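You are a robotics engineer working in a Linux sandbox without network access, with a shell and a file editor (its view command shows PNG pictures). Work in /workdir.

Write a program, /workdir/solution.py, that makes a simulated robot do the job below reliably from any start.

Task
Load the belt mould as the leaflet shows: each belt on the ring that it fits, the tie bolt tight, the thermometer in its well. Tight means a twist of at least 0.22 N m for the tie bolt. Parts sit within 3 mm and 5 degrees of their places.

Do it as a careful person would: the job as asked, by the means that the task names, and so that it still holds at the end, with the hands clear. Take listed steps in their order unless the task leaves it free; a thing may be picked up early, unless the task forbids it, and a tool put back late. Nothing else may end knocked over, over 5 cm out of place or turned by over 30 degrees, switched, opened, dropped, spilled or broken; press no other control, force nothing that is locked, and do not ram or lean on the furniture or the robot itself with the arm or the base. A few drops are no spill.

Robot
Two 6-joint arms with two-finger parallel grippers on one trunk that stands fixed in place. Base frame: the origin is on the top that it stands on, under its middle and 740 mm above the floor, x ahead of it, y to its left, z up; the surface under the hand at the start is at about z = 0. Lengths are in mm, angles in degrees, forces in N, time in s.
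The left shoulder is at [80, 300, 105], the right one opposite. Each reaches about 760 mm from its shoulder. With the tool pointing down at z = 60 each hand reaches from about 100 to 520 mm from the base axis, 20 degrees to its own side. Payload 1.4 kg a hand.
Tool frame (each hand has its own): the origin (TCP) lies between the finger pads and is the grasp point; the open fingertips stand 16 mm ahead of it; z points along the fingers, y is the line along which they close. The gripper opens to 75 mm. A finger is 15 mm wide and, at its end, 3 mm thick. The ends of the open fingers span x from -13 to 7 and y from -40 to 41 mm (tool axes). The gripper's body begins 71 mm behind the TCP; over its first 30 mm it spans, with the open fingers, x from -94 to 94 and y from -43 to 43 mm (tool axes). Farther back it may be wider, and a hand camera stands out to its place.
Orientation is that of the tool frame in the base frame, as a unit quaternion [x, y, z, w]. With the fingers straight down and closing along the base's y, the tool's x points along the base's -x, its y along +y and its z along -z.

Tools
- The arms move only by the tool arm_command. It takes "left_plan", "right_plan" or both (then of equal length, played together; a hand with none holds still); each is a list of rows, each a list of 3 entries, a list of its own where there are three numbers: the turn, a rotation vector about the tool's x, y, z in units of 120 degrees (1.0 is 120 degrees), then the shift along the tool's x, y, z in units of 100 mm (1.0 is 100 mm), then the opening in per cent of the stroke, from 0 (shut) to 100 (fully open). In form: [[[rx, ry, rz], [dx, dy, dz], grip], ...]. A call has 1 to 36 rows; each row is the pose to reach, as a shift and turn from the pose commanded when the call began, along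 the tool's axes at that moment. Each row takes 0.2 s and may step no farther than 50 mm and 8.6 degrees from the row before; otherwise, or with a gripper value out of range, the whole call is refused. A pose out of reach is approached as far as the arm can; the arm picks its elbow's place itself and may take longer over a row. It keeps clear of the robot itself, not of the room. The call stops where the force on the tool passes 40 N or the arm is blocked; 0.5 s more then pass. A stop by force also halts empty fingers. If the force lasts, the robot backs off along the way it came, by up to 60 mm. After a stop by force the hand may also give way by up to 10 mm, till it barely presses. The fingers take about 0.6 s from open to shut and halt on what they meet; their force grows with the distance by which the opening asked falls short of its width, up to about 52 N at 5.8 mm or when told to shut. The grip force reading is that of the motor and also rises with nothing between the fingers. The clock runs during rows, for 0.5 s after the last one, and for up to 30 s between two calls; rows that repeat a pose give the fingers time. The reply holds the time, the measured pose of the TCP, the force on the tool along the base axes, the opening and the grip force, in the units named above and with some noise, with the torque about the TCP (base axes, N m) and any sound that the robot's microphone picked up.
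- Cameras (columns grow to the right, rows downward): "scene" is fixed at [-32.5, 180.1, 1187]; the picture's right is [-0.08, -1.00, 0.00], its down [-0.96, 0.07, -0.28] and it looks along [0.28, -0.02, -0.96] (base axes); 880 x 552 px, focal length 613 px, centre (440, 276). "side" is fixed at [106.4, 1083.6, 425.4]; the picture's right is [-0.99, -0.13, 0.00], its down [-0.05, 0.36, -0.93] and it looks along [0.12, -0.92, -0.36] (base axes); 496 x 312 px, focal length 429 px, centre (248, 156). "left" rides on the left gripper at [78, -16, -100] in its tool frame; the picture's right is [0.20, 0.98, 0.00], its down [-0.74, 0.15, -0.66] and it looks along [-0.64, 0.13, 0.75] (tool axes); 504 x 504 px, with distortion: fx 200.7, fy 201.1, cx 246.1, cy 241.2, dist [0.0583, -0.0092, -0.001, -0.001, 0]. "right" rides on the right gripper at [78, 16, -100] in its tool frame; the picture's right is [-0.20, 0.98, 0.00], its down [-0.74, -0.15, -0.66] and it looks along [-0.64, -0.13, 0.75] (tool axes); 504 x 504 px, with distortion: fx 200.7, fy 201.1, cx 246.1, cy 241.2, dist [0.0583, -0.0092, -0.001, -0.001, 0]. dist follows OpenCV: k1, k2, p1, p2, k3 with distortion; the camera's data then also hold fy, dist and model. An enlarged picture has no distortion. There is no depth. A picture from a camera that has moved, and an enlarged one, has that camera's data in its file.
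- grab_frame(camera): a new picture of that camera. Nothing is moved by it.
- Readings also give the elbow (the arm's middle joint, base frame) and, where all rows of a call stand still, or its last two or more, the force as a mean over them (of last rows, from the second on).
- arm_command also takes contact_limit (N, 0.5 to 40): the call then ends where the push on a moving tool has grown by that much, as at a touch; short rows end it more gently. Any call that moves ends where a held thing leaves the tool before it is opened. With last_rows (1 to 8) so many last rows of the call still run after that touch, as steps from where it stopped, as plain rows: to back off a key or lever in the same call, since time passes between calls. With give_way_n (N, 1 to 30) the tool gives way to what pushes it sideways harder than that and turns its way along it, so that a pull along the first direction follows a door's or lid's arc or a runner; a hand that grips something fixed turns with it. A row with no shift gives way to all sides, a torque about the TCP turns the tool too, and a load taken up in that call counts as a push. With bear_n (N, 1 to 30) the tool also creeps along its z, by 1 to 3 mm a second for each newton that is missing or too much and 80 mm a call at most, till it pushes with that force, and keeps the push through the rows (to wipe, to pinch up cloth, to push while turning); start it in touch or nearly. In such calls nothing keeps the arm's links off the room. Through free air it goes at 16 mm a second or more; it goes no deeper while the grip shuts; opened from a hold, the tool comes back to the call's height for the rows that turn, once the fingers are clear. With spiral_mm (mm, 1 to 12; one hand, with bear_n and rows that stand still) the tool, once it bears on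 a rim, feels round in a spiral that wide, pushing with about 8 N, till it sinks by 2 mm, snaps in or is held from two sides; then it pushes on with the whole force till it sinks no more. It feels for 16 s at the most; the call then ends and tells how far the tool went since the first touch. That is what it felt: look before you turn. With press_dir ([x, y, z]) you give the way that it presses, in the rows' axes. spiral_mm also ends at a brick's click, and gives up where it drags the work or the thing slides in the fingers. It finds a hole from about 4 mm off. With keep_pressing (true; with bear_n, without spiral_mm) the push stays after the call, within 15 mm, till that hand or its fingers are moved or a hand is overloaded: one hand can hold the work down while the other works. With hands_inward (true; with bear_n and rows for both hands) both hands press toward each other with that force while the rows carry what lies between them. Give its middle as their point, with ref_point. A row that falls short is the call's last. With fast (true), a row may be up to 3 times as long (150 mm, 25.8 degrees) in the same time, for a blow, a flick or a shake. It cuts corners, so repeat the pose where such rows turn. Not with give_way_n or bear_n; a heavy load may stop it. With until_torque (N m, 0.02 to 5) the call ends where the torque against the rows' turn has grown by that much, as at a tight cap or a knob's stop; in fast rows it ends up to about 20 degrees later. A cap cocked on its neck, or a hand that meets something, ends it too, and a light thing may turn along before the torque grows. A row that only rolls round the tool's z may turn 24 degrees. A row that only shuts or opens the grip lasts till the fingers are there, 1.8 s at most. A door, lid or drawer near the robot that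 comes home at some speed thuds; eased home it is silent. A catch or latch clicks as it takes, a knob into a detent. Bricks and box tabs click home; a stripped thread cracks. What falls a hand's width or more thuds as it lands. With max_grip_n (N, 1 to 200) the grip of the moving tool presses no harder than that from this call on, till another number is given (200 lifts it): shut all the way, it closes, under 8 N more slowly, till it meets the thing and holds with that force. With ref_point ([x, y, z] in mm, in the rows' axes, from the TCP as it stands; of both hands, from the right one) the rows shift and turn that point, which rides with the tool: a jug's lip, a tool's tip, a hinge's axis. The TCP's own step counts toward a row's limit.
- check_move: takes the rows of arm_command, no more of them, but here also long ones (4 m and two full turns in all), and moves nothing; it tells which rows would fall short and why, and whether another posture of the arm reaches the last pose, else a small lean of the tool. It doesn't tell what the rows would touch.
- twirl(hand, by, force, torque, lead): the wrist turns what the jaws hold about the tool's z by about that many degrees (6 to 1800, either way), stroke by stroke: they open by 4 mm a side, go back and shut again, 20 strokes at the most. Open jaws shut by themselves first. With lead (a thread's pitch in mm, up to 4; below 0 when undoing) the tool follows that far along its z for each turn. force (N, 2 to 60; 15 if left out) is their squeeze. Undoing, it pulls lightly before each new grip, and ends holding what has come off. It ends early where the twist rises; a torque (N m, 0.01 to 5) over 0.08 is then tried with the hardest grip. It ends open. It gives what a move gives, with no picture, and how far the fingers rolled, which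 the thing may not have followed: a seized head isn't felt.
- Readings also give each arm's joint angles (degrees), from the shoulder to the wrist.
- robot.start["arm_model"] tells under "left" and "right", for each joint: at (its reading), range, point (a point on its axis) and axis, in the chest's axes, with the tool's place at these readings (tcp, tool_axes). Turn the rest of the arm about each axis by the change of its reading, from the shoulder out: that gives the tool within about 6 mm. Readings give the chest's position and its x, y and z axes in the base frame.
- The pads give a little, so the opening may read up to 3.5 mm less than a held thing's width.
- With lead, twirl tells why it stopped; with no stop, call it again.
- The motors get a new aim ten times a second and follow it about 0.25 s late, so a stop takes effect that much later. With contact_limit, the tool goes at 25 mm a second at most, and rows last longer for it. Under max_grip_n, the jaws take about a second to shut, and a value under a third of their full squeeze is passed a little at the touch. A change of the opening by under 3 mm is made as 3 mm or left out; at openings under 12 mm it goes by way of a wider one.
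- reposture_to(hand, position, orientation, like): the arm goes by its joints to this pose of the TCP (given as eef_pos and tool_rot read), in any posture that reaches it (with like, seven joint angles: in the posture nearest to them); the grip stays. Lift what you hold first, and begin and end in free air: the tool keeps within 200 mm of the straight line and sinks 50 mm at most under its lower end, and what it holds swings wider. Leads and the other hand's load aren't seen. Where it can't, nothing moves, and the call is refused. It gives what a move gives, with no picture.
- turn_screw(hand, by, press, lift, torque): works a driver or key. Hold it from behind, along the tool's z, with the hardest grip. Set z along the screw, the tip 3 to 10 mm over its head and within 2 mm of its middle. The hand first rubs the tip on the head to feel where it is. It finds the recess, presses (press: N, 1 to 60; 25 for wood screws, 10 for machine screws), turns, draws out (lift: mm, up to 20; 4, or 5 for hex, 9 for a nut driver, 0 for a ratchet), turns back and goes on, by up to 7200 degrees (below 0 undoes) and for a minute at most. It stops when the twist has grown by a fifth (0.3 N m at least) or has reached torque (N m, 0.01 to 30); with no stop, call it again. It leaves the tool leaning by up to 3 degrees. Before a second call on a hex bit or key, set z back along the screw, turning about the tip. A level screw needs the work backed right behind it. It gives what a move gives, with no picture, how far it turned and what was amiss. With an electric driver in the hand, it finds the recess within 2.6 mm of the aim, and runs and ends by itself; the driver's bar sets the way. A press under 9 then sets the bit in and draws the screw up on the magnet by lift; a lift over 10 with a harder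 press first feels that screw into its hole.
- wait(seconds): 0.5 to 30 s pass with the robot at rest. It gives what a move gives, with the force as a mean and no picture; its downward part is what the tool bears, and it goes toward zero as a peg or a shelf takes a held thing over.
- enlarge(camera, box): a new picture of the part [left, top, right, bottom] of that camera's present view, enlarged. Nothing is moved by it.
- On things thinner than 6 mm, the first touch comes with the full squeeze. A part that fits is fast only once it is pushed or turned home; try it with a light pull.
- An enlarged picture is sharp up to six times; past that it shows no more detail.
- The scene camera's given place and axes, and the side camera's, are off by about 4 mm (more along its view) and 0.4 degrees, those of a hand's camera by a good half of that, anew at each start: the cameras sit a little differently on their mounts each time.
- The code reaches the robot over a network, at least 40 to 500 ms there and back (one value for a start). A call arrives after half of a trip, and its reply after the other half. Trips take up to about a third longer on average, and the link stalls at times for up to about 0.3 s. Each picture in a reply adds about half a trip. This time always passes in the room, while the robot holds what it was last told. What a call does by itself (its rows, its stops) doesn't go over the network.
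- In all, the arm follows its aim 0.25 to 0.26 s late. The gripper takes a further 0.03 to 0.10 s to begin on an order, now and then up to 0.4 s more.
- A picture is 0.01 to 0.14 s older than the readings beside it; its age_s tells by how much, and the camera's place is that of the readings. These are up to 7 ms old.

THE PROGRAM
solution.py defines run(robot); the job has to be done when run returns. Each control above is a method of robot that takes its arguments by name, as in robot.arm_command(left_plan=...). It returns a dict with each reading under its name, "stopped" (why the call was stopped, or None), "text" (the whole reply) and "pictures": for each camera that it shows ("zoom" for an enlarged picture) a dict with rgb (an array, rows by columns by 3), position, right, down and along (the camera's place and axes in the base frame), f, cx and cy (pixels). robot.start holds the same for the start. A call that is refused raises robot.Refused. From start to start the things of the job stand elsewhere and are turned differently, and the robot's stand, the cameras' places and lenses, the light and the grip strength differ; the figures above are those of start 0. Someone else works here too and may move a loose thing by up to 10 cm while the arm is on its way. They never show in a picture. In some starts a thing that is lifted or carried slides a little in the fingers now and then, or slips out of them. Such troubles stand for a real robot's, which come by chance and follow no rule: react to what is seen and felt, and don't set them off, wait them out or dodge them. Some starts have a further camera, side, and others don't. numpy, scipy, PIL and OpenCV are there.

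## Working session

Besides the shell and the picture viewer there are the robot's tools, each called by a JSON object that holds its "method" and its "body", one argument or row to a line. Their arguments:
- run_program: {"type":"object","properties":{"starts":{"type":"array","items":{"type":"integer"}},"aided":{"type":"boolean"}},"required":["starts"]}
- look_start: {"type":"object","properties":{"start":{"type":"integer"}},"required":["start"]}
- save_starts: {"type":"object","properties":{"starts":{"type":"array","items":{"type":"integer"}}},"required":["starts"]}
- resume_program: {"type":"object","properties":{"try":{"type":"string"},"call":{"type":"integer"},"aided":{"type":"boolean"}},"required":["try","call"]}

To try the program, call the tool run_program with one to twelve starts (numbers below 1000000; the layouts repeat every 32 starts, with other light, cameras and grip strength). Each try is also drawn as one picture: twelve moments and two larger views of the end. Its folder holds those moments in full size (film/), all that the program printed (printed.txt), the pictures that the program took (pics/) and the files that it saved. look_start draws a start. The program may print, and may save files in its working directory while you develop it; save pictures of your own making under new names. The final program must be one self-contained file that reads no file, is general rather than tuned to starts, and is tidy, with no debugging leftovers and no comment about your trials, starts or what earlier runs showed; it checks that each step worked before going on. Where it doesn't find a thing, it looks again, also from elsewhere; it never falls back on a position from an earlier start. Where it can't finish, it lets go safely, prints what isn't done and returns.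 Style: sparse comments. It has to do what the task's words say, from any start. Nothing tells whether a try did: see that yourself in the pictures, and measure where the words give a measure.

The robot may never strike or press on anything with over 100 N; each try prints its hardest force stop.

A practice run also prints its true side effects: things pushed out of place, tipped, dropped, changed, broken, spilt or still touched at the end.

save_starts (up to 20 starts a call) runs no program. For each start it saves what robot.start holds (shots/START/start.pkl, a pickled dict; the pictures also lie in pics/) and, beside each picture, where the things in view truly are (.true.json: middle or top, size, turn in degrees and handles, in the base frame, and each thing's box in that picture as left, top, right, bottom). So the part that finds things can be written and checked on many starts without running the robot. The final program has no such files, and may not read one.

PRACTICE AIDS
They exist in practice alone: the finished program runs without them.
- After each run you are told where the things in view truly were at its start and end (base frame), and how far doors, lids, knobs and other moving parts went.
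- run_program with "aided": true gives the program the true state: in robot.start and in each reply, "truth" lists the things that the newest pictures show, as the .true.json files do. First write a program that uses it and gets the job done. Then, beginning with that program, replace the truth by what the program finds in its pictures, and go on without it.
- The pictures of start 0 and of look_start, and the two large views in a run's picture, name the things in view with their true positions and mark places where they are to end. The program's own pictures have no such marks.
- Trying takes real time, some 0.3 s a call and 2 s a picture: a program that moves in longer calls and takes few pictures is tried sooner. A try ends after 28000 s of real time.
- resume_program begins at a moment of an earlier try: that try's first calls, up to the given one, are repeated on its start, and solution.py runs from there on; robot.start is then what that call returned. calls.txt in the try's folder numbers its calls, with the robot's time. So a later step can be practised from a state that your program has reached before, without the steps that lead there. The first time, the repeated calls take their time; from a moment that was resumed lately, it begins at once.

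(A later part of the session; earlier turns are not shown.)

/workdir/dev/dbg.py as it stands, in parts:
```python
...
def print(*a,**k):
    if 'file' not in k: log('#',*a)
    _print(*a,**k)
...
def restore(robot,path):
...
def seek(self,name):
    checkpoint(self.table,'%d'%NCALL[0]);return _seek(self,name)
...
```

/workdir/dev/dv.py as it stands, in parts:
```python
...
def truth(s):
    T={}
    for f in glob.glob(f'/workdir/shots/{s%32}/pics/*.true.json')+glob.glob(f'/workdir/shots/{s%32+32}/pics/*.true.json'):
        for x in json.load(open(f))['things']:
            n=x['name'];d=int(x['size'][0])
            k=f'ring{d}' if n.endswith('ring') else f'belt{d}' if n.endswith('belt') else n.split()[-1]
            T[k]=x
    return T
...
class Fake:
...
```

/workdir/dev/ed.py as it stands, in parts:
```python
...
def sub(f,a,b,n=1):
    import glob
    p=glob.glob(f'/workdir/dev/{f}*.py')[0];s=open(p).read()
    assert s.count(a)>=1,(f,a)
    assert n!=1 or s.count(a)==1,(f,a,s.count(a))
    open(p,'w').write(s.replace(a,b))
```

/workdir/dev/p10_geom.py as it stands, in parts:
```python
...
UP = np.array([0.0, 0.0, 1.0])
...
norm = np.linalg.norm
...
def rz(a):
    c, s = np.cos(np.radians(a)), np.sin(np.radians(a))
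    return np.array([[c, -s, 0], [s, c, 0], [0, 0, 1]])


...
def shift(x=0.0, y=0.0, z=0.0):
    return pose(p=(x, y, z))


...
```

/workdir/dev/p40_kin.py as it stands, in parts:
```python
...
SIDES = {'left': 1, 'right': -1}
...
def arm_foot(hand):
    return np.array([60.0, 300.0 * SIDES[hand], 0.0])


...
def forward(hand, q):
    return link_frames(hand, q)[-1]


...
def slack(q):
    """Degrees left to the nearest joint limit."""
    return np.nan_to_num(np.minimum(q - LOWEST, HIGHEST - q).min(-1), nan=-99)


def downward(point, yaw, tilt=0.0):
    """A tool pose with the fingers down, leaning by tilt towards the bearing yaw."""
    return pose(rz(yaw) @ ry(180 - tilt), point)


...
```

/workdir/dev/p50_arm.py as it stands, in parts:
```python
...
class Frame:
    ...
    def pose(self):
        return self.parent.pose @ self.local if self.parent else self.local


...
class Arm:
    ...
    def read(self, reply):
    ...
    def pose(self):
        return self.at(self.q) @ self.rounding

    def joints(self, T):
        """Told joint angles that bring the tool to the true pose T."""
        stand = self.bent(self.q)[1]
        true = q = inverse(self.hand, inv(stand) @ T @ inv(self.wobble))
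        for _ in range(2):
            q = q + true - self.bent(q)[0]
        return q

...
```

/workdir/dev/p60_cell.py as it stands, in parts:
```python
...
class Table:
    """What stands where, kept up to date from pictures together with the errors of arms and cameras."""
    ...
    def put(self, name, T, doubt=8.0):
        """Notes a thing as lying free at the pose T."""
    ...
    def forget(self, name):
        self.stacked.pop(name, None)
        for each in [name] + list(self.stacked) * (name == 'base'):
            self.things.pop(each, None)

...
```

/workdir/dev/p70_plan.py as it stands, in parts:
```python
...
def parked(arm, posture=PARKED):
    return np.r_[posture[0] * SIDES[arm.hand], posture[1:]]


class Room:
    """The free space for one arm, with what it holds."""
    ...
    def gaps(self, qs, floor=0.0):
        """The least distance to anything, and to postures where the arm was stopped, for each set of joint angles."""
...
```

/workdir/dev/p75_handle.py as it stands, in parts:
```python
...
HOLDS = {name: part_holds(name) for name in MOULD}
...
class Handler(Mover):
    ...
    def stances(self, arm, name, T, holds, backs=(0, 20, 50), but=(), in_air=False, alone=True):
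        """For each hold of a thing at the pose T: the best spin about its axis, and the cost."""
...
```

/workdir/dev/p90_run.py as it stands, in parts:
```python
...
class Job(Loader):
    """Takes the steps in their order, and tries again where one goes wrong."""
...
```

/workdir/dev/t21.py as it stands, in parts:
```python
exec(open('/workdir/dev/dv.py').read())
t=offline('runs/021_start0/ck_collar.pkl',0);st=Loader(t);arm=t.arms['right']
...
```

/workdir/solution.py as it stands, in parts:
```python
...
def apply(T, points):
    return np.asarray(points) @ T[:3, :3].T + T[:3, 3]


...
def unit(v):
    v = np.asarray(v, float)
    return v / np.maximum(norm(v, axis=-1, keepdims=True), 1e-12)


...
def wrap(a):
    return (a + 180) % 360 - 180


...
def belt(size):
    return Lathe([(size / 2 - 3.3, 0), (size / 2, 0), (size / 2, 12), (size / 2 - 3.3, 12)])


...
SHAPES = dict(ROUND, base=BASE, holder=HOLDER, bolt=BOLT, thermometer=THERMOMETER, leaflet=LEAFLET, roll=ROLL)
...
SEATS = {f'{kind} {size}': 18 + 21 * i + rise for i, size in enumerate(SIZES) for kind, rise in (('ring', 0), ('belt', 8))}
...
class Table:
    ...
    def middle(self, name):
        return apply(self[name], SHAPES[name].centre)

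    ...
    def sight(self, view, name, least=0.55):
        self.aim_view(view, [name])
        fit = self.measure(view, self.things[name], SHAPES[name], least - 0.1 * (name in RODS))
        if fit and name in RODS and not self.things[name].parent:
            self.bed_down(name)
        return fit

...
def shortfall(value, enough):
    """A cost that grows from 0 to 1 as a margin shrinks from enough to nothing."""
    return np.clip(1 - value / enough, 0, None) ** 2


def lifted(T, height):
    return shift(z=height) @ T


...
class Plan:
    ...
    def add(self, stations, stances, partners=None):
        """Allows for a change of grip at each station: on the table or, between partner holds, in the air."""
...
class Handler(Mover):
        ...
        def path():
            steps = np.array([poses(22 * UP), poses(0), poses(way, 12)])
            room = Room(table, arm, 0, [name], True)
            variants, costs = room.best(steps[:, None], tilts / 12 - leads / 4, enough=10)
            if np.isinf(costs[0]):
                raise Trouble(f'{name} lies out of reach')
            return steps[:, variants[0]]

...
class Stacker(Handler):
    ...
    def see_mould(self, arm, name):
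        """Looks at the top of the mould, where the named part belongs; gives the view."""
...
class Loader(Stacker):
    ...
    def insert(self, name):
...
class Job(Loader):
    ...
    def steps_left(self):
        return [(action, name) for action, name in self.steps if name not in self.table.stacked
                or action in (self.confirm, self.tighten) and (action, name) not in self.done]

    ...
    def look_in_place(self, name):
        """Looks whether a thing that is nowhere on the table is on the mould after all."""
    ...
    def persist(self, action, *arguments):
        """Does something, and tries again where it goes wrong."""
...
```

```bash
cd /workdir && cat dev/p85*.py dev/p90*.py; cat dev/dbg.py; cat dev/e0.py dev/e23.py
```

```text
# ---------------------------------------------------------------- bolt and thermometer

# What each goes into, the mouth of its hole there, how far the hand takes it in, and how far it then sinks.
HOLES = {'bolt': ('collar', 16 * UP, 95, 139), 'thermometer': ('base', WELL_AT, 24, 30)}
KNOB_HEIGHT = 161
# The knob is held on the axis of the wrist's last joint, so that one joint alone turns it.
KNOB_IN_HAND = np.array([-44.0, 0.0, -41.0])
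STROKE_END = 100
PITCH = 1.25
SNUG, TIGHT = 0.28, 0.38


class Loader(Stacker):
    """Puts the bolt and the thermometer into their holes, and tightens the bolt."""

    def mouth(self, name):
        part, place = HOLES[name][:2]
        return shift(*apply(self.table[part], place))

    def watch(self, name):
        """Looks at a rod and the mould together with every camera; tells whether one saw both."""
        table, seen = self.table, []
        marks = MOULD[-4:] if name == 'bolt' else ['base'] + MOULD[:4]
        for camera in table.cameras:
            middle = (table.middle(name) + self.mouth(name)[:3, 3]) / 2
            view = table.close_up(camera, middle, SHAPES[name].bound + 45)
            if sum(bool(table.sight(view, mark)) for mark in marks):
                seen.append(bool(table.sight(view, name)))
        if not seen:
            raise Lost('the mould is not where it had been seen')
        return any(seen)

    def stray(self, name):
        """How far the tip of a rod is beside its hole, and how unsure that is."""
        table = self.table

        def offset():
            return (table[name] - self.mouth(name))[:2, 3]

        H = table.estimate.slopes(table.things[name].keys + table.things[HOLES[name][0]].keys, offset)
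        return norm(offset()), np.sqrt(np.linalg.eigvalsh(H @ table.estimate.P @ H.T)[-1])

    def depth(self, name):
        return (self.mouth(name) - self.table[name])[2, 3]

    def line_up(self, arm, name, over):
        """Brings the tip just over its hole, while the other hand looks on from one side and another."""
        watcher = self.other(arm)
        for step, aside in enumerate((-40, 40, 0, -40, 40, 0)):
            point = self.mouth(name)[:3, 3] + SHAPES[name].bound / 2 * UP
            if not step or self.stray(name)[1] > 0.6:
                self.behold(watcher, point, SHAPES[name].bound + 130, aside, 50)
            seen = self.watch(name)
            off, unsure = self.stray(name)
            if not seen:
                self.sight_load(arm)
            elif step and off < 1.0 + 0.2 * step and unsure < 0.5 + 0.15 * step:
                return
            arm.go(over(8), 8, 1.5, self.table.things[name].local[:3, 3])
        raise Trouble(f'{name} does not come over its hole')

    def insert(self, name):
        depth = HOLES[name][2]
        way = dict(backs=(0, depth / 2, depth + 35))
        goal = lifted(self.mouth(name), -depth)
        arm = self.holder(name) or self.fetch(name, self.ratings(name, goal, **way))
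        self.make_room(arm)
        turn = self.bearer(arm, goal, **way)

        def over(height):
            return self.carrying(arm, turn, lifted(self.mouth(name), height))

        self.travel(arm, over(35))
        self.sight_load(arm)
        self.line_up(arm, name, over)
        arm.go(over(-16), 2, shake=1.0, shaking=0.8, free=False)
        self.doubt_hold(arm, scale=2)
        seen = self.watch(name)
        off, unsure = self.stray(name)
        if not seen or self.depth(name) < 8 or off > 4 + 2 * unsure:
            raise Trouble(f'{name} does not go into its hole')
        self.make_room(arm)
        if arm.go(over(-depth), 4, shake=1.0, shaking=0.7, free=False) > 12:
            raise Trouble(f'{name} sticks in its hole')
        self.release(arm, 56)
        self.note_rod(name)
        arm.retreat(backed(arm.at(arm.aim), 55, True), 10)

    def note_rod(self, name, screwed_in=0):
        self.table.fix(name, inv(self.table['base']) @ lifted(self.mouth(name), -HOLES[name][3] - screwed_in))

    def confirm(self, name):
        """Looks whether a rod stands in its hole, from one side and another."""
        self.note_rod(name)
        point = self.table.middle(name) + SHAPES[name].bound / 2 * UP
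        for aside in (0, 45):
            for arm in self.observers(point, 190, aside, 50):
                if self.behold(arm, point, 190, aside, 50) and self.watch(name):
                    return self.note_rod(name)
        self.table.forget(name)
        raise Trouble(f'{name} is not seen in its hole')

    def on_knob(self, arm, roll=0.0, above=0.0):
        knob = apply(self.table['bolt'], (KNOB_HEIGHT + above) * UP)
        return downward(knob, bearing(knob - arm.foot) - roll) @ shift(*-KNOB_IN_HAND)

    def reach_knob(self):
        """Brings the open fingers of the better placed hand down round the knob; gives that arm."""
        table = self.table
        arm = max(self.arms, key=lambda each: slack(each.joints(self.on_knob(each))))
        self.make_room(arm)
        above = max((h for h in (0, 6, 12, 18, 24) if slack(arm.joints(self.on_knob(arm, 0, h))) > 0), default=0)
        self.travel(arm, self.on_knob(arm, 0, above), STROKE)
        for _ in range(2):
            view = table.close_up(arm.hand, self.mouth('bolt')[:3, 3], 70)
            if not sum(bool(table.sight(view, mark)) for mark in MOULD[-4:]):
                raise Lost('the mould is not where it had been seen')
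            if arm.go(self.on_knob(arm), 6, 1.0, KNOB_IN_HAND) > 4:
                raise Trouble('something keeps the hand from the knob')
        return arm

    def stroke(self, arm, idle):
        """Turns the held knob, in small steps once it resists; tells whether it has got tight."""
        twists = np.zeros(6)
        while arm.aim[5] < STROKE_END - 3:
            if twists[-1] > 0.12:
                arm.roll(arm.aim[5] + 6, 7)
            else:
                try:
                    arm.roll(STROKE_END, 7.5, until_torque=0.22)
                except Stopped:
                    arm.roll(arm.aim[5] + 5, 7)
            twists = np.r_[twists[1:], arm.twist - idle]
            if twists[-2:].mean() > TIGHT or twists.min() > SNUG:
                return True
        return False

    def tighten(self, name):
        """Screws the bolt in, stroke by stroke, until it resists with well over the twist asked for."""
        arm, idle = self.reach_knob(), []
        for stroke in range(20):
            arm.roll(-STROKE_END, 22, fast=True)
            idle.append(-arm.twist)
            sunk = min(stroke * PITCH * STROKE_END / 180, 5)
            arm.go(self.on_knob(arm, -STROKE_END, -sunk), 6, 1.3, KNOB_IN_HAND, shake=1.3)
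            arm.grip(0, max_grip_n=36)
            held = 30 < arm.width < 43
            tight = held and self.stroke(arm, np.clip(np.mean(idle), 0, 0.15))
            arm.grip(62)
            if not held:
                raise Trouble('the grip on the knob failed')
            if tight:
                self.note_rod(name, 5)
                return arm.roll(0, 8, opening=STROKE)
        raise Trouble('the bolt does not get tight')


# ---------------------------------------------------------------- the job

MOST_TRIES = 10
MOST_FAILURES = 40
EASY_REACH = 630


class Job(Loader):
    """Takes the steps in their order, and tries again where one goes wrong."""

    def __init__(self, table):
        super().__init__(table)
        self.steps = [(self.stack, name) for name in MOULD] + [
            (self.insert, 'bolt'), (self.confirm, 'bolt'), (self.tighten, 'bolt'),
            (self.insert, 'thermometer'), (self.confirm, 'thermometer')]
        self.done, self.failures = set(), 0

    def steps_left(self):
        return [(action, name) for action, name in self.steps if name not in self.table.stacked
                or action in (self.confirm, self.tighten) and (action, name) not in self.done]

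    def get_ready(self):
        self.look_from_above(NEEDED)
        if 'base' not in self.table.things:
            raise Trouble('the mould base is nowhere to be seen')
        for arm in self.arms:
            self.calibrate(arm)
        self.look_around([*MOULD, *RODS])
        for name in self.loose():
            self.bring_within_reach(name)

    def loose(self):
        return [name for name in [*RODS, *MOULD] if name in self.table.things and not self.table.things[name].parent]

    def seek(self, name):
        self.look_from_above([name])
        self.look_around([name])
        return name in self.table.things

    def look_in_place(self, name):
        """Looks whether a thing that is nowhere on the table is on the mould after all."""
        if name in RODS:
            return self.confirm(name)
        point = self.seat(name)[:3, 3]
        arm = self.observers(point, 150, 0, 30)[0]
        self.behold(arm, point, 150, 0, 30)
        self.seated(arm, name)

    def uncover(self, name):
        """Lays aside what lies on a thing, or keeps the hands from it."""
        table = self.table
        near = [other for other in self.loose() if 0 < norm(table.middle(other) - table.middle(name)) < 200]
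        for other in near[:]:
            points = apply(inv(table[name]), load_balls(SHAPES[other], table[other])[:, :3])
            if other in RODS and name not in RODS and SHAPES[name].distance(points).min() < 9:
                self.lay_aside(other)
                near.remove(other)
        if np.isinf(self.ratings(name, table[name]).min()):
            self.inspect(name)
        for other in near:
            if np.isfinite(self.ratings(name, table[name]).min()):
                return
            if np.isfinite(self.ratings(name, table[name], but=[other]).min()):
                self.lay_aside(other)

    def bring_within_reach(self, name):
        """Clears the way for a part that lies too far off to be taken, and drags it nearer."""
        table = self.table
        for _ in range(8):
            arm = min(self.arms, key=lambda each: norm(table.middle(name) - each.foot))
            away = (table.middle(name) - arm.foot) * [1, 1, 0]
            if name in RODS or norm(away) < EASY_REACH + 20 or np.isfinite(self.ratings(name, table[name]).min()):
                return
            outward, stroke = unit(away), norm(away) - EASY_REACH
            for other in self.loose():
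                along, beside, _ = (table.middle(other) - table.middle(name)) @ rz(bearing(outward))
                if -stroke - 170 < along < 0 and abs(beside) < 85 + SHAPES[other].bound:
                    self.lay_aside(other)
            self.drag(arm, name, -min(stroke, 70) * outward)
            if not self.seek(name):
                raise Trouble(f'{name} is nowhere to be seen')

    def lay_aside(self, name):
        rests, arm = self.rests(name), self.holder(name)
        costs = np.array([self.ratings(name, T) for T in rests])
        if arm:
            a, h = self.arms.index(arm), HOLDS[name].index(arm.hold)
        else:
            a, h = self.take(name, Plan(costs.min(0)))
        if np.isfinite(costs[:, a, h]).any():
            return self.set_down(self.arms[a], rests[costs[:, a, h].argmin()])
        as_held = pose(self.table[name][:3, :3])
        balls = load_balls(SHAPES[name], as_held)
        self.set_down(self.arms[a], self.rests(name, [lifted(as_held, (balls[:, 3] - balls[:, 2]).max())])[0])

    def find_mould(self):
        """Finds the base anew, with all that sits on it."""
        table, was = self.table, self.table['base']
        for posture in [None, *ASIDE]:
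            for arm in self.arms * (posture is not None):
                self.park(arm, posture)
            table.forget('base')
            table.survey(table.overview('scene'))
            if 'base' in table.things:
                return
            table.put('base', was)
        raise Trouble('the mould base is nowhere to be seen')

    def recover(self, trouble, failures):
        """Gets the hands clear after a step has gone wrong, and notes what they no longer hold."""
        for arm in self.arms:
            way_back, stuck_at = arm.way_back, arm.q
            if arm.load:
                self.feel_load(arm)
            elif arm.opening < 10:
                arm.grip(arm.width + 20)
            if way_back:
                arm.mishaps.append(stuck_at)
                arm.play(way_back)
            elif Room(self.table, arm).gaps(arm.q[None])[0] < 15:
                arm.retreat(lifted(arm.pose, 30), 6)
        if isinstance(trouble, Lost):
            self.find_mould()
        for arm in self.arms:
            if arm.load and failures % 3 == 0:
                self.lay_aside(arm.load)

    def persist(self, action, *arguments):
        """Does something, and tries again where it goes wrong."""
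        trouble = None
        for failures in range(MOST_TRIES):
            try:
                if trouble:
                    self.recover(trouble, failures)
                action(*arguments)
            except (Trouble, self.table.robot.Refused) as error:
                trouble, self.failures = error, self.failures + 1
                print(error)
            else:
                for arm in self.arms:
                    arm.mishaps.clear()
                return True
        return False

    def take_step(self):
        action, name = self.steps_left()[0]
        if not self.seek(name):
            return self.look_in_place(name)
        if name in self.loose():
            self.bring_within_reach(name)
            self.uncover(name)
        action(name)
        self.done.add((action, name))

    def clear_hands(self):
        for arm in self.arms:
            if arm.load:
                self.lay_aside(arm.load)
        for arm in self.arms:
            self.park(arm)


def run(robot):
    job = Job(Table(robot))
    going = job.persist(job.unfold) and job.persist(job.get_ready)
    while going and job.steps_left():
        going = job.persist(job.take_step) and job.failures < MOST_FAILURES
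    job.persist(job.clear_hands)
    left = [f'{action.__name__} {name}' for action, name in job.steps_left()]
    print('Not done: ' + ', '.join(left) if left else 'The mould is loaded.')


# ---- dev hooks
import pickle,time,os
from PIL import Image
np.set_printoptions(precision=1,suppress=True,linewidth=200)
LOG=open('log.txt','w');CROPS=[];T0=time.time();NCALL=[0]
def log(*a): print('%4.0f c%d'%(time.time()-T0,NCALL[0]),*a,file=LOG,flush=True)
_print=print
def print(*a,**k):
    if 'file' not in k: log('#',*a)
    _print(*a,**k)
def things_of(r):
    t=r.get('truth') or []
    if isinstance(t,dict): t=t.get('things') or [x for v in t.values() for x in (v.get('things',[]) if isinstance(v,dict) else v if isinstance(v,list) else [])]
    return [x for x in t if isinstance(x,dict) and 'name' in x and 'size' in x and 'centre' in x]
class Counted:
    def __init__(s,r): s.r=r;s.start=r.start;s.Refused=r.Refused;s.truth={}
    def __getattr__(s,k):
        f=getattr(s.r,k)
        def g(**kw):
            NCALL[0]+=1;r=f(**kw);s.last=r
            for x in things_of(r):
                k=(x['name'],round(x['size'][0]) if 'belt' in x['name'] else 0);now=(np.array(x['centre']),x.get('tilt'))
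                if k in s.truth and norm(s.truth[k][0]-now[0])>3 and 'nolog' not in kw: log('  TRUE',k[0][:14],k[1],s.truth[k][0],'->',now[0],'tilt',now[1])
                s.truth[k]=now
            for a,b in r.items():
                if 'sound' in a or 'hear' in a: log('  SOUND',b)
            return r
        return g
def _dots(im,view,shape,T,f,steel):
    v=view.part(apply(T,shape.centre),shape.bound,steel);k=Contour(v,shape,T)
    if len(k.px):
        for p,o in zip(k.px-v.c+view.c,k.offsets(2.3)):
            cv2.circle(im,tuple(np.int32(f(p)*16)),12,(0,255,0) if abs(o)<1.3 else (255,0,0),-1,cv2.LINE_AA,4)
_measure=Table.measure
def measure(self,view,frame,shape,least=0.55,blur=1.0):
    name=next((n for n,s in SHAPES.items() if s is shape),'fingers' if isinstance(frame,Arm) else 'group')
    before=inv(view.T)@frame.pose;last={}
    init=Fit.__init__
    def spy(f,*a,**k):
        init(f,*a,**k);f.steel=a[4]
        if 'f' not in last or f.support>last['f'].support: last['f']=f
    Fit.__init__=spy
    try: r=_measure(self,view,frame,shape,least,blur)
    finally: Fit.__init__=init
    f=last.get('f')
    if f is not None:
        log('   see',view.camera,name,'OK' if r else 'no','sup %.2f sh %.2f'%(f.support,f.share),'moved',apply(f.T,shape.centre)-f.pivot,'%.1f'%gap(f.T,f.start)[1])
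        if view.rgb.shape[1]<900:
            if not hasattr(view,'im'): view.im=view.rgb.copy();view.n=NCALL[0]
            if name!='group':
                _dots(view.im,view,shape,f.T,lambda p:p,f.steel)
                Image.fromarray(view.im).save('v%03d.jpg'%view.n,quality=88)
    return r
Table.measure=measure
_settle=Arm.settle
def settle(self,qs,*a,**k):
    _settle(self,qs,*a,**k);W=forward(self.hand,qs[-1])
    log('  settle',self.hand,len(qs),'err',self.told[:3,3]-W[:3,3],'%.1f'%gap(self.told,W)[1],'q',self.q.round(),'F',self.reply[self.hand+'_force'],'w',self.width,'dr',self.track['droop'])
Arm.settle=settle
_grip=Arm.grip
def grip(self,*a,**k):
    _grip(self,*a,**k);log('  grip',a,k,self.width,self.reply[self.hand+'_gripper_force'])
Arm.grip=grip
def checkpoint(table,tag):
    robot=table.robot;table.robot=None
    for a in table.arms.values(): a.robot=None
    keep={c:v.traced for c,v in table.lenses.items()}
    st=dict(x=table.estimate.x,P=table.estimate.P,slots=table.estimate.slots,
      things={n:(t.anchor,t.free,t.parent and (t.parent.hand if isinstance(t.parent,Arm) else t.parent.key),t.pivot) for n,t in table.things.items()},
      stacked=table.stacked,holds={h:a.load and HOLDS[a.load].index(a.hold) for h,a in table.arms.items()},arms={h:(a.command,a.opening,a.load,a.camera.anchor) for h,a in table.arms.items()},call=NCALL[0],pics=PICS[0])
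    pickle.dump(st,open(f'ck_{tag}.pkl','wb'));table.robot=robot
    for a in table.arms.values(): a.robot=robot
    log('checkpoint',tag)
PICS=[None]
def begin(robot):
    r=Counted(robot);PICS[0]=robot.start['pictures'];return Table(r)
def restore(robot,path):
    st=pickle.load(open(path,'rb'));r=Counted(robot);r.start=dict(robot.start,pictures=st['pics']);PICS[0]=st['pics'];NCALL[0]=st['call']
    t=Table(r)
    for h,(c,o,l,m) in st['arms'].items(): a=t.arms[h];a.sent,a.opening,a.load=c,o,l;a.track.P[:6,:6]*=0.02;a.camera.anchor=m;a.camera.pivot=m[:3,3]
    for n,(A,F,p,v) in sorted(st['things'].items(),key=lambda kv:kv[1][2] is not None):
        t.things[n]=Frame(t.estimate,n,A,F,p and (t.arms.get(p) or t.things[p]),v)
    for h,v in st.get('holds',{}).items():
        if t.arms[h].load: t.arms[h].hold=HOLDS[t.arms[h].load][v]
    t.stacked=st.get('stacked') or {n:f.local for n,f in t.things.items() if f.parent is t.things['base']}
    t.estimate.x,t.estimate.P,t.estimate.slots=st['x'],st['P'],st['slots']
    return t
_pick=Handler.pick
def pick(self,arm,name,hold,spin):
    log('pick',name,arm.hand,'axis',hold.T[:3,2].round(2),'at',hold.T[:3,3]);_pick(self,arm,name,hold,spin)
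Handler.pick=pick
_plan=Handler.plan
def plan(self,name,g):
    t=time.time();p=_plan(self,name,g);log('plan',name,'%.1fs'%(time.time()-t),'direct',np.min(g,1),'stations',len(p.stations));return p
Handler.plan=plan
def _wrap(cls,fn):
    f=getattr(cls,fn)
    def g(self,*a,**k):
        if fn[:5]!='look_' or fn=='look_in_place' or any(n not in self.table.things for n in a[0]): log('>>',fn,*[x.hand if isinstance(x,Arm) else x[:3,3] if isinstance(x,np.ndarray) and x.ndim==2 else x for x in a])
        return f(self,*a,**k)
    g.__name__=fn;setattr(cls,fn,g)
for _f in ('stack','insert','tighten','recover','lay_aside','find_mould','look_from_above','look_around','set_down','press_belt','clear_hands','inspect','drag','confirm','look_in_place'): _wrap(Job,_f)
_seek=Job.seek
def seek(self,name):
    checkpoint(self.table,'%d'%NCALL[0]);return _seek(self,name)
Job.seek=seek
_survey=Table.survey
def survey(self,view,*a):
    had=set(self.things);t=time.time();_survey(self,view,*a)
    log('survey',view.camera,'%.0fs'%(time.time()-t),[(n,self.middle(n).round()) for n in self.things if n not in had] if had else '','missing',[n for n in NEEDED if n not in self.things])
    if view.rgb.shape[1]>900: Image.fromarray(view.rgb).save('s%03d.jpg'%NCALL[0],quality=92)
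Table.survey=survey
_run=run
def run(robot):
    PICS[0]=robot.start['pictures']
    try: _run(Counted(robot))
    except Exception:
        import traceback;log(traceback.format_exc());_print(traceback.format_exc()[-400:])
def resume(robot,path,tightened=False):
    job=Job(restore(robot,path));job.done={(job.confirm,'bolt'),(job.tighten,'bolt')} if tightened else set()
    while job.steps_left() and job.persist(job.take_step): pass
    job.persist(job.clear_hands);print([(a.__name__,n) for a,n in job.steps_left()])

def _after(cls,fn,say):
    f=getattr(cls,fn)
    def g(self,*a,**k):
        r=f(self,*a,**k);log(*say(self,r,*a));return r
    g.__name__=fn;setattr(cls,fn,g)
_after(Job,'watch',lambda j,r,n:(n,'seen',r,(j.table[n]-j.mouth(n))[:3,3],'lean %.1f'%angle(j.table[n][:3,2],UP),'unsure %.2f'%j.stray(n)[1]))
_after(Job,'seated',lambda j,r,a,n:(n,a.hand,'seated',r,(j.table[n]-j.seat(n))[:3,3]))
_after(Arm,'roll',lambda a,r,*x:('twist',a.q[5].round(),round(a.twist,2),a.width,'lag',round(a.aim[5]-a.q[5],1)))

def run(robot):
    job=Job(restore(robot,'/workdir/runs/042_start164/ck_153.pkl'));table=job.table;L,R=job.arms
    name='belt 48'
    job.persist(job.drag,R,name,-60*unit((table.middle(name)-R.foot)*[1,1,0]))
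    job.seek(name)
    table.put('base',shift(-50,50)@table['base'],1.0)
    _s=Job.seated;n=[0]
    def seated(self,arm,name):
        r=_s(self,arm,name);n[0]+=1
        if n[0]==1: self.table.put(name,self.table[name],3.0);return False
        return r
    Job.seated=seated
    job.persist(job.take_step)
    table.forget(name)
    job.persist(job.take_step)
    print(job.steps_left()[0][1])
```

```bash
cd /workdir && cat dev/dv.py | head -80; cat dev/ed.py; cat lg vv; ls runs | tail -20; cat summ.py
```

```text
import json,pickle,glob,sys,time,os
from PIL import Image
for f in sorted(glob.glob('/workdir/dev/p[0-9][0-9]_*.py')): exec(compile(open(f).read(),f,'exec'))
np.set_printoptions(precision=2,suppress=True,linewidth=170)
def loadpic(f):
    d=json.load(open(f[:-4]+'.json'));d['rgb']=np.array(Image.open(f).convert('RGB'));return d
def truth(s):
    T={}
    for f in glob.glob(f'/workdir/shots/{s%32}/pics/*.true.json')+glob.glob(f'/workdir/shots/{s%32+32}/pics/*.true.json'):
        for x in json.load(open(f))['things']:
            n=x['name'];d=int(x['size'][0])
            k=f'ring{d}' if n.endswith('ring') else f'belt{d}' if n.endswith('belt') else n.split()[-1]
            T[k]=x
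    return T
def dots(im,view,shape,T,f,steel=False,r=12):
    v=view.part(apply(T,shape.centre),shape.bound,steel);k=Contour(v,shape,T)
    if len(k.px):
        for p,o in zip(k.px-v.c+view.c,k.offsets(2.3)):
            cv2.circle(im,tuple(np.int32(f(p)*16)),r,(0,255,0) if abs(o)<1.3 else (255,0,0),-1,cv2.LINE_AA,4)
def draw(view,items,z=1,r=12):
    im=cv2.resize(view.rgb,None,fx=z,fy=z,interpolation=cv2.INTER_CUBIC)
    for sh,T in items: dots(im,view,sh,T,lambda p:(p+.5)*z-.5,sh in(BOLT,THERMOMETER,LEAFLET),r)
    return im
def crop(view,shape,T,w=200,text='',steel=False,k=1.25):
    c=view.project(apply(T,shape.centre));r=shape.bound*view.scale(apply(T,shape.centre))*k;z=w/2/r
    im=cv2.warpAffine(view.rgb,np.array([[z,0,w/2-z*c[0]],[0,z,w/2-z*c[1]]]),(w,w),flags=cv2.INTER_CUBIC)
    dots(im,view,shape,T,lambda p:(p-c)*z+w/2,steel)
    cv2.putText(im,text,(2,12),0,0.42,(255,0,255),1)
    return im
def tile(ims,cols,out='/workdir/m.png',w=None):
    if w: ims=[cv2.resize(i,(w,int(w*i.shape[0]/i.shape[1])),interpolation=cv2.INTER_AREA) for i in ims]
    h=max(i.shape[0] for i in ims);w=max(i.shape[1] for i in ims)
    W=np.zeros((h*((len(ims)+cols-1)//cols),w*cols,3),np.uint8)
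    for k,i in enumerate(ims): W[k//cols*h:k//cols*h+i.shape[0],k%cols*w:k%cols*w+i.shape[1]]=i
    Image.fromarray(W).save(out)

class Fake:
    Refused=Exception
    def __init__(s,start): s.start=pickle.load(open(f'/workdir/shots/{start%32}/start.pkl','rb'))
def offline(path,start):
    st=pickle.load(open(path,'rb'));t=Table(Fake(start))
    for h,(c,o,l,m) in st['arms'].items():
        a=t.arms[h];a.sent=a.told=c;a.q=inverse(h,c);a.opening,a.load=o,l;a.camera.anchor=m;a.width=o
    for n,(A,F,p,v) in sorted(st['things'].items(),key=lambda kv:kv[1][2] is not None):
        t.things[n]=Frame(t.estimate,n,A,F,p and (t.arms.get(p) or t.things[p]),v)
    t.estimate.x,t.estimate.P,t.estimate.slots=st['x'],st['P'],st['slots'];t.stacked=st.get('stacked',{})
    return t
def why(room,q):
    c,r=room.arm.balls(np.array([q]),room.carried);c=c[0];o=[]
    for sh,T in room.solids:
        d=sh.distance(apply(inv(T),c))-r;o.append((round(d.min()),next((n for n,x in SHAPES.items() if x is sh),type(sh).__name__),int(d.argmin())))
    return sorted(o)[:3],round((c[:,2]-r).min()),room.gaps(np.array([q])).round()
import sys
def sub(f,a,b,n=1):
    import glob
    p=glob.glob(f'/workdir/dev/{f}*.py')[0];s=open(p).read()
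    assert s.count(a)>=1,(f,a)
    assert n!=1 or s.count(a)==1,(f,a,s.count(a))
    open(p,'w').write(s.replace(a,b))
#!/bin/bash
# lg RUN [regex to drop] [from call]
f=$(ls -d /workdir/runs/$1*|head -1)/log.txt
awk -v c=${3:-0} '{n=substr($2,2)+0; if(n>=c) print}' $f | grep -Ev "${2:-see .* OK}" | cut -c6-190 | sed 's/  */ /g; s/\[ /[/g; s/ \]/]/g; s/\. / /g'
#!/usr/bin/env python
import sys,glob
from PIL import Image
import os;os.path.exists("/workdir/m.png") and os.remove("/workdir/m.png")
r=glob.glob(f'/workdir/runs/{sys.argv[1]}*')[0];w=int(sys.argv[2]);cols=int(sys.argv[3]);fs=[]
for a in sys.argv[4:]:
    if '-' in a:
        lo,hi=map(int,a.split('-'));fs+=[f for f in sorted(glob.glob(r+'/v*.jpg')) if lo<=int(f[-7:-4])<=hi]
    elif a[0]=='p': fs+=sorted(glob.glob(r+'/pics/%03d_*.png'%int(a[1:])))
    elif a[0]=='f': fs+=[sorted(glob.glob(r+'/film/*'))[int(a[1:])]]
    else: fs+=glob.glob(r+"/v%03d.jpg"%int(a))
from PIL import ImageDraw
ims=[Image.open(f).convert('RGB') for f in fs];ims=[i.resize((w,w*i.height//i.width),Image.LANCZOS) for i in ims]
h=max(i.height for i in ims);cols=min(cols,len(ims));W=Image.new('RGB',(w*cols,h*-(-len(ims)//cols)))
for k,(i,f) in enumerate(zip(ims,fs)):
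    ImageDraw.Draw(i).text((3,3),f.split('/')[-1][:-4],fill=(255,0,255));W.paste(i,(k%cols*w,k//cols*h))
W.save('/workdir/m.png')
041_start133
041_start134
041_start135
041_start138
041_start140
041_start153
041_start159
042_start164
042_start168
042_start169
042_start171
042_start172
042_start173
042_start175
042_start177
042_start179
042_start180
042_start181
042_start182
043_start164
import json,glob,sys,pickle
for s in map(int,sys.argv[1:]):
    try: t=json.load(open(f'shots/{s}/pics/000_scene.true.json'))
    except: continue
    st=pickle.load(open(f'shots/{s}/start.pkl','rb'))
    c=st['pictures']['scene']
    print(s,'side' in st['pictures'],c['position'].round(),round(c['f']),end=' ')
    T={}
    for cam in st['pictures']:
        for x in json.load(open(f'shots/{s}/pics/000_{cam}.true.json'))['things']:
            T[(x['name'],x['size'][0])]=x
    print('; '.join(f"{x['name'].replace('mould ','').replace('uncured ','').replace('est ring','').replace(' ring','')[:9]} {','.join(str(int(v)) for v in x['centre'][:2])}"+(f" z{x['centre'][2]:.0f} y{int(x['yaw'])} t{x['tilt']}" if x['name'] in('tie bolt','bolt holder','mould base','dial thermometer') or x['tilt']>0 else '') for x in T.values()))
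```

```bash
cd /workdir && cat > dev/t90.py <<'E'
exec(open('/workdir/dev/dv.py').read())
t=Table(Fake(0));job=Job(t);L,R=job.arms
for a in job.arms: a.q=parked(a);a.told=a.sent=forward(a.hand,a.q)
for name in ('belt 60','belt 36','ring 60','ring 36','cover','collar'):
    best=0
    for d in range(600,780,5):
        T=shift(*(R.foot+d*np.array([np.cos(.3),np.sin(.3),0])));t.put(name,T)
        if np.isfinite(job.stances(R,name,T,HOLDS[name])[1].min()): best=d
    t.forget(name);print(name,best)
for tilt in range(46,80,6):
    best=0
    for d in range(600,800,5):
        p=R.foot+d*np.array([np.cos(.3),np.sin(.3),0])+8*UP
        T=downward(p,np.degrees(.3)-14,tilt)@pose(rz(90))@shift(z=-14)
        q=R.joints(T);room=Room(t,R,0,[],True)
        if slack(q)>2 : best=d;g=room.gaps(q[None],-10)[0]
    print(tilt,best,g)
far={}
for s in range(32):
    for k,x in truth(s).items():
        c=np.array(x['centre'][:2]);far.setdefault(k,[]).append(min(norm(c-arm_foot(h)[:2]) for h in SIDES))
for k,v in far.items(): print(k,np.sort(v)[::-1][:6].round())
E
python dev/t90.py
```

```text
belt 60 680
belt 36 675
ring 60 675
ring 36 675
cover 655
collar 655
46 720 15.614870049098677
52 740 15.432965630230314
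58 755 15.257300345316342
64 770 15.08978346389703
70 780 6.011095172862236
76 785 -4.916753078565375
ring60 [665. 625. 474. 472. 446. 408.]
belt60 [547. 482. 476. 461. 420. 409.]
ring54 [602. 590. 478. 450. 435. 429.]
belt54 [544. 500. 496. 488. 474. 452.]
ring48 [644. 638. 525. 500. 471. 452.]
belt48 [633. 572. 569. 551. 529. 491.]
ring42 [609. 550. 497. 482. 425. 424.]
belt42 [556. 505. 471. 452. 450. 445.]
ring36 [763. 633. 628. 489. 481. 481.]
belt36 [471. 465. 462. 459. 453. 446.]
cover [639. 593. 542. 525. 515. 513.]
collar [564. 519. 505. 503. 477. 438.]
thermometer [591. 552. 519. 515. 456. 449.]
bolt [493. 492. 491. 467. 441. 440.]
holder [571. 446. 430. 416. 404. 401.]
base [387. 387. 387. 387. 387. 387.]
belts [263.]
leaflet [622. 569. 473. 450.]
belting [465. 224. 219. 216.]
```

```bash
cd /workdir && cat > /tmp/e.py <<'E'
import sys;sys.path.insert(0,'/workdir/dev')
from ed import sub
sub('p75','''        """Slides a part over the table, under the shut fingertips of the outstretched arm."""
        table, shape = self.table, SHAPES[name]
''','''        """Slides a part with the shut fingertips of the outstretched arm: on its top, or hooked behind a belt."""
        table, shape = self.table, SHAPES[name]
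        beyond, first, last = (shape.radius, 8, 8) if name.startswith('belt') else (0, 18, 30)
''')
sub('p75',"np.outer(leads - (shape.radius - 3) * name.startswith('belt'), -unit(way))","np.outer(leads + beyond, -unit(way))")
sub('p75',"shift(*2 * unit(way) - 18 * UP)","shift(*2 * unit(way) - first * UP)")
sub('p75',"lifted(end, -30), 1.5","lifted(end, -last), 1.5")
sub('p80',"if table.sight(self.see_mould(arm, name), name):","if table.sight(self.see_mould(arm, name), name) and table[name][2, 3] > SEATS[name] - 5:")
E
python /tmp/e.py && ./mk && awk 'length>120{print FILENAME":"FNR": "length}' dev/p*.py && python - <<'E'
import ast,re,collections
s=open('/workdir/solution.py').read();t=ast.parse(s)
names=set()
for n in ast.walk(t):
    if isinstance(n,(ast.FunctionDef,ast.ClassDef)): names.add(n.name)
    if isinstance(n,ast.Name) and isinstance(n.ctx,ast.Store): names.add(n.id)
    if isinstance(n,ast.Attribute) and isinstance(n.ctx,ast.Store): names.add(n.attr)
    if isinstance(n,ast.arg): names.add(n.arg)
    if isinstance(n,ast.alias): names.add(n.asname or n.name)
c=collections.Counter(re.findall(r'\w+',s))
print([n for n in names if c[n]<2])
loads=collections.Counter([n.id for n in ast.walk(t) if isinstance(n,ast.Name) and isinstance(n.ctx,ast.Load)]+[n.attr for n in ast.walk(t) if isinstance(n,ast.Attribute) and isinstance(n.ctx,ast.Load)])
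print([n for n in names if not loads[n]])
E
```

```text
dev/p30_view.py:73: 131
dev/p30_view.py:112: 125
dev/p60_cell.py:8: 123
dev/p70_plan.py:54: 123
dev/p70_plan.py:72: 124
dev/p70_plan.py:117: 126
dev/p70_plan.py:174: 122
['Counter', 'wrap', 'run']
['Counter', 'wrap', '__getitem__', '_', 'run']
```

```bash
cd /workdir && cat > /tmp/e.py <<'E'
import sys;sys.path.insert(0,'/workdir/dev')
from ed import sub
sub('p10',"from collections import Counter\n","")
sub('p10','''def wrap(a):
    return (a + 180) % 360 - 180


''','')
sub('p10','''B[:3, :3]))

''','''B[:3, :3]))
''') if False else None
sub('p30','''        at = px[:, None, None] + (steps[:, None] + np.multiply.outer([-1, 1], halves[:, None]))[..., None] * normals[:, None, None]
''','''        sides = steps[:, None] + np.multiply.outer([-1, 1], halves[:, None])
        at = px[:, None, None] + sides[..., None] * normals[:, None, None]
''')
sub('p30','''        half.rgb = cv2.resize(self.rgb[:2 * half.size[1], :2 * half.size[0]], tuple(half.size), interpolation=cv2.INTER_AREA)
''','''        even = self.rgb[:2 * half.size[1], :2 * half.size[0]]
        half.rgb = cv2.resize(even, tuple(half.size), interpolation=cv2.INTER_AREA)
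''')
sub('p60','''SEATS = {f'{kind} {size}': 18 + 21 * i + rise for i, size in enumerate(SIZES) for kind, rise in (('ring', 0), ('belt', 8))}
''','''SEATS = {f'{kind} {size}': 18 + 21 * i + rise
         for i, size in enumerate(SIZES) for kind, rise in (('ring', 0), ('belt', 8))}
''')
sub('p70','''            near = np.nonzero(norm(centres - apply(T, shape.centre), axis=-1) - radii - shape.bound < np.minimum(gaps, 40))
''','''            at_least = norm(centres - apply(T, shape.centre), axis=-1) - radii - shape.bound
            near = np.nonzero(at_least < np.minimum(gaps, 40))
''')
sub('p70','''        strain = shortfall(qs[..., 2].min(0) - 14, 35) + 2 * shortfall(play, 12) + norm(qs[0, ..., 4:] / [90, 150], axis=-1)
        strain += extra + 4''','''        strain = shortfall(qs[..., 2].min(0) - 14, 35) + 2 * shortfall(play, 12)
        strain += norm(qs[0, ..., 4:] / [90, 150], axis=-1)
        strain += extra + 4''')
sub('p70','''                    clear = (gaps > (np.minimum(margins, 0.7 * margins) - 2 + away * least / 100).min(1, initial=least)).all()
                    toll = lengths[i, j] * 4 * shortfall(gaps, 40).mean() if clear else 1e7
''','''                    wanted = (np.minimum(margins, 0.7 * margins) - 2 + away * least / 100).min(1, initial=least)
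                    toll = lengths[i, j] * 4 * shortfall(gaps, 40).mean() if (gaps > wanted).all() else 1e7
''')
sub('p70','''        variants, costs = room.best([[poses]], np.abs(yaws - aside) / 15 + np.abs(tilts - tilt) / 25 + nearer / 2, 20, 45)
''','''        unlike = np.abs(yaws - aside) / 15 + np.abs(tilts - tilt) / 25 + nearer / 2
        variants, costs = room.best([[poses]], unlike, 20, 45)
''')
E
python /tmp/e.py && ./mk && awk 'length>120{print FILENAME":"FNR": "length}' dev/p*.py; python -m pycodestyle --max-line-length=120 solution.py 2>&1 | head; grep -n -B3 -A1 '^# -----' solution.py | grep -c '^[0-9]*-$'; grep -n "wrap(" dev/dbg.py dev/dv.py | head -3
cat > dev/e24.py <<'E'

def run(robot):
    job=Job(restore(robot,'/workdir/runs/042_start164/ck_153.pkl'));table=job.table;L,R=job.arms
    name='belt 48'
    for _ in range(2):
        job.persist(job.drag,R,name,-60*unit((table.middle(name)-R.foot)*[1,1,0]))
        job.seek(name)
    _s=Job.seated;n=[0]
    def seated(self,arm,name):
        r=_s(self,arm,name);n[0]+=1
        if n[0]==1: self.table.put(name,self.table[name],3.0);return False
        return r
    Job.seated=seated
    job.persist(job.take_step)
    table.forget(name)
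    job.look_in_place(name)
    print(job.steps_left()[0][1])
E
./mk e24
```

```text
python3.13: No module named pycodestyle
35
dev/dbg.py:98:def _wrap(cls,fn):
dev/dbg.py:104:for _f in ('stack','insert','tighten','recover','lay_aside','find_mould','look_from_above','look_around','set_down','press_belt','clear_hands','inspect','drag','confirm','look_in_place'): _wrap(Job,_f)
```

{"method": "resume_program", "body": {
  "try": "042_start164",
  "call": 153,
  "aided": true
}}

```text
start 164: the program ran to its end; ended at 635 s after 76 calls; force stops 0; side effects: none; picture: runs/044_start164/film.png
truly, at the start (base frame, mm): largest mould ring middle [160.0, 428.0, 13.0], turned -174.0 degrees; uncured belt middle [333.0, -409.0, 6.0], turned -88.0 degrees; large mould ring middle [259.0, 348.0, 13.0], turned 105.0 degrees; uncured belt middle [245.0, -193.0, 6.0], turned -91.0 degrees; medium mould ring middle [417.0, 432.0, 13.0], turned 162.0 degrees; uncured belt middle [682.0, -182.0, 6.0], turned 32.0 degrees; small mould ring middle [223.0, -40.0, 13.0], turned -156.0 degrees; uncured belt middle [318.0, -81.0, 6.0], turned 116.0 degrees; smallest mould ring middle [311.0, 242.0, 13.0], turned -105.0 degrees; uncured belt middle [204.0, 99.0, 6.0], turned 88.0 degrees; mould cover middle [493.0, 21.0, 10.0], turned -12.0 degrees; thrust collar middle [405.0, 56.0, 8.0], turned -28.0 degrees; dial thermometer middle [274.0, -288.0, 34.0], turned 85.0 degrees; tie bolt middle [412.0, -40.0, 12.0], turned 3.0 degrees; bolt holder middle [455.0, -230.0, 45.0], turned -90.0 degrees; mould base middle [305.0, 100.0, 24.0], turned -90.0 degrees
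truly, at the end (base frame, mm): largest mould ring middle [305.0, 100.0, 31.0], turned 66.0 degrees; uncured belt middle [305.0, 100.0, 32.0], turned -7.0 degrees; large mould ring middle [306.0, 100.0, 52.0], turned 55.0 degrees; uncured belt middle [306.0, 100.0, 53.0], turned -42.0 degrees; medium mould ring middle [306.0, 101.0, 73.0], turned 100.0 degrees; uncured belt middle [305.0, 100.0, 74.0], turned 85.0 degrees; small mould ring middle [223.0, -40.0, 13.0], turned -156.0 degrees; uncured belt middle [318.0, -81.0, 6.0], turned 116.0 degrees; smallest mould ring middle [311.0, 242.0, 13.0], turned -105.0 degrees; uncured belt middle [204.0, 99.0, 6.0], turned 88.0 degrees; mould cover middle [493.0, 21.0, 10.0], turned -12.0 degrees; thrust collar middle [405.0, 56.0, 8.0], turned -28.0 degrees; dial thermometer middle [274.0, -288.0, 34.0], turned 85.0 degrees; tie bolt middle [412.0, -40.0, 12.0], turned 3.0 degrees; mould base middle [305.0, 100.0, 24.0], turned -90.0 degrees; leaflet middle [646.0, 114.0, 133.0], turned -92.0 degrees
ring 42
```

```bash
cd /workdir && ./lg 044 'see .* OK|checkpoint' | cut -c1-150 | tail -70
```

```text
c153 >> drag right belt 48 [-58.9 -11.5 -0.]
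c155 grip (0,) {'max_grip_n': 12} 0.0 8.8
c157 settle right 1 err [-0.7 -0.7 0.5] 0.2 q [13 49 69 12 7 -95.] F [-3.7, -0.8, 0.1] w 0.0 dr [-0 -0 0 0.1 -0 0.1]
c160 settle right 1 err [-0.5 1.9 -3.6] 0.3 q [13 49 69 11 7 -95.] F [0.2, -0.1, -2.1] w 0.0 dr [0 0 0 0 -0 0.1]
c161 TRUE uncured belt 48 [682 -182 6.] -> [678 -184 5.] tilt 1
c162 TRUE uncured belt 48 [678 -184 5.] -> [651 -192 6.] tilt 1
c163 TRUE uncured belt 48 [651 -192 6.] -> [643 -196 6.] tilt 0
c163 settle right 4 err [-2.2 1 -5.1] 0.7 q [14 42 73 28 5 -96.] F [-4.5, -2.1, -1.5] w 0.0 dr [0 0.1 0.1 0.1 0 0.]
c163 >> look_from_above ['belt 48']
c174 survey scene 1s [('belt 48', array([640., -193., 6.]))] missing []
c174 >> drag right belt 48 [-59 -10.9 -0.]
c175 grip (0,) {'max_grip_n': 12} 0.0 9.1
c177 settle right 1 err [-0.2 -3.4 -1.2] 0.4 q [12 40 86 4 7 -95.] F [-1.1, 0.0, -1.2] w 0.0 dr [-0 -0 0 0 0 0.1]
c180 settle right 1 err [-0.8 0.2 -1.4] 0.5 q [12 39 86 4 7 -95.] F [-2.0, 0.3, -0.1] w 0.0 dr [-0 0 0 0.1 0.1 0.1]
c181 TRUE uncured belt 48 [643 -196 6.] -> [639 -197 6.] tilt 1
c182 TRUE uncured belt 48 [639 -197 6.] -> [611 -206 6.] tilt 0
c183 TRUE uncured belt 48 [611 -206 6.] -> [602 -210 6.] tilt 0
c183 settle right 4 err [0.9 0 -2.3] 0.1 q [13 32 88 21 5 -96.] F [1.9, 0.3, 0.4] w 0.0 dr [-0 0.1 -0 -0 0.1 0.]
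c183 >> look_from_above ['belt 48']
c194 survey scene 1s [('belt 48', array([599., -207., 6.]))] missing []
c194 >> stack belt 48
c194 plan belt 48 0.0s direct [0 0.1] stations 0
c194 pick belt 48 right axis [-0.4 0 -0.9] at [5.3 22.4 22.6]
c196 settle right 1 err [-0.8 1 -3.4] 0.2 q [8 48 49 53 -1 2.] F [-3.0, -0.5, -1.9] w 16.0 dr [0 0 0.1 -0.1 -0 0.1]
c198 settle right 2 err [1.4 -0.4 5.] 0.5 q [8 48 55 47 -0 1.] F [-3.4, -0.6, -0.1] w 16.0 dr [0 -0 -0 -0 0 0.1]
c200 settle right 4 err [-0.2 -0.5 2.] 0.2 q [8 48 59 43 -1 1.] F [-2.9, 0.2, -0.7] w 16.0 dr [0 -0 -0 -0 0 0.1]
c201 settle right 1 err [0.6 0.9 -2.1] 0.1 q [8 48 60 42 -1 2.] F [-0.2, 0.4, 0.8] w 16.0 dr [0 -0 -0 -0 0 0.1]
c202 settle right 1 err [-0.7 -0.2 -0.6] 0.4 q [8 48 60 43 -1 1.] F [-2.0, -0.8, -0.6] w 16.0 dr [0 -0 -0 -0 0 0.1]
c203 grip (0,) {'max_grip_n': 12} 3.4 13.9
c204 TRUE uncured belt 48 [603 -210 7.] -> [605 -210 59.] tilt 3
c205 TRUE uncured belt 48 [605 -210 59.] -> [310 100 106.] tilt 3
c206 TRUE uncured belt 48 [310 100 106.] -> [307 101 108.] tilt 3
c206 settle right 1 err [0.1 0 -3.4] 0.3 q [58 29 68 53 -0 2.] F [-0.5, -0.3, 0.0] w 3.4 dr [-0 0.1 0 -0.1 -0.1 0.]
c208 TRUE uncured belt 48 [307 101 108.] -> [305 100 89.] tilt 0
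c208 settle right 3 err [-0.4 0.3 -1.5] 0.2 q [59 28 74 49 -3 1.] F [0.8, 1.5, 0.7] w 3.4 dr [0 0.1 0 -0.1 -0.1 -0.]
c209 TRUE uncured belt 48 [305 100 89.] -> [305 99 92.] tilt 0
c209 settle right 1 err [-0.6 -1.1 1.] 0.3 q [59 27 74 49 -3 1.] F [-0.6, -1.4, -1.2] w 3.4 dr [0 0.1 0 0 -0.1 -0.1]
c210 TRUE uncured belt 48 [305 99 92.] -> [307 101 89.] tilt 0
c210 settle right 1 err [-0.1 1.3 -1.5] 0.2 q [59 28 73 49 -3 2.] F [1.5, -0.2, -0.2] w 3.4 dr [0 0.1 0 0 -0.1 -0.1]
c211 TRUE uncured belt 48 [307 101 89.] -> [307 100 93.] tilt 0
c211 settle right 1 err [0.4 0.5 1.5] 0.3 q [59 27 74 48 -3 2.] F [1.0, 0.6, -1.0] w 3.4 dr [0 0.1 0 0 -0.1 -0.1]
c212 TRUE uncured belt 48 [307 100 93.] -> [306 100 89.] tilt 0
c212 settle right 1 err [1.1 0.4 -0.9] 0.2 q [59 28 74 48 -3 2.] F [2.8, 4.1, 1.7] w 3.4 dr [0 0.1 -0 0 -0.1 -0.1]
c214 TRUE uncured belt 48 [306 100 89.] -> [305 99 83.] tilt 0
c214 settle right 3 err [-1.5 -0.3 1.3] 0.1 q [59 27 76 47 -3 1.] F [-0.3, -0.1, -0.3] w 3.4 dr [0 0.1 -0 0 -0.1 -0.1]
c215 TRUE uncured belt 48 [305 99 83.] -> [305 99 74.] tilt 0
c215 grip (7.4,) {} 6.8 0.0
c216 settle right 5 err [-0.4 -0.4 2.8] 0.2 q [59 28 69 53 -3 1.] F [-0.7, -0.8, 0.2] w 6.8 dr [0 0.1 -0 0.1 -0 -0.1]
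c217 belt 48 right seated True [-0.3 -0.1 0.]
c217 >> press_belt right belt 48
c218 settle right 4 err [-0.6 -0.2 0.1] 0.2 q [61 26 74 49 -2 4.] F [1.4, 1.6, 0.7] w 41.0 dr [0 0 -0 0.1 -0 -0.2]
c219 settle right 9 err [-0.4 2.5 2.8] 0.5 q [61 27 77 46 -2 4.] F [0.9, 1.3, 0.9] w 41.0 dr [0 0 -0 0.1 -0 -0.2]
c220 settle right 1 err [0.1 1.3 3.8] 0.5 q [61 26 78 45 -2 4.] F [1.7, 3.8, 2.2] w 41.0 dr [0 0 -0 0.1 -0 -0.2]
c221 settle right 1 err [1 1.2 4.3] 0.6 q [60 26 78 45 -2 4.] F [-0.2, 0.5, 1.7] w 41.0 dr [0 0 -0 0.1 -0 -0.2]
c222 settle right 1 err [0.4 1.1 4.9] 1.1 q [61 26 79 44 -2 4.] F [-1.3, -2.1, -0.5] w 41.0 dr [0 0 -0 0.1 -0 -0.2]
c223 settle right 5 err [-0.3 -0.1 0.5] 0.2 q [61 27 72 52 -2 4.] F [1.0, 1.7, 1.4] w 41.0 dr [0 0.1 -0 0.2 -0.1 -0.1]
c224 belt 48 right seated True [-0.1 0.4 0.]
c224 >> look_in_place belt 48
c227 settle left 1 err [0.2 0.9 -0.9] 0.2 q [-39 -23 108 64 -1 0.] F [-0.2, -0.4, -0.5] w 52.1 dr [0 0 0 0 0 0.]
c229 belt 48 left seated True [0.1 -0.4 0.]
c229 # ring 42
```

```bash
cd /workdir && ./mk && cp solution.py keep/sol_045.py && ./mk e0 && df -h /workdir | tail -1
```

```text
/dev/vda        252G   12G   70G  14% /
```

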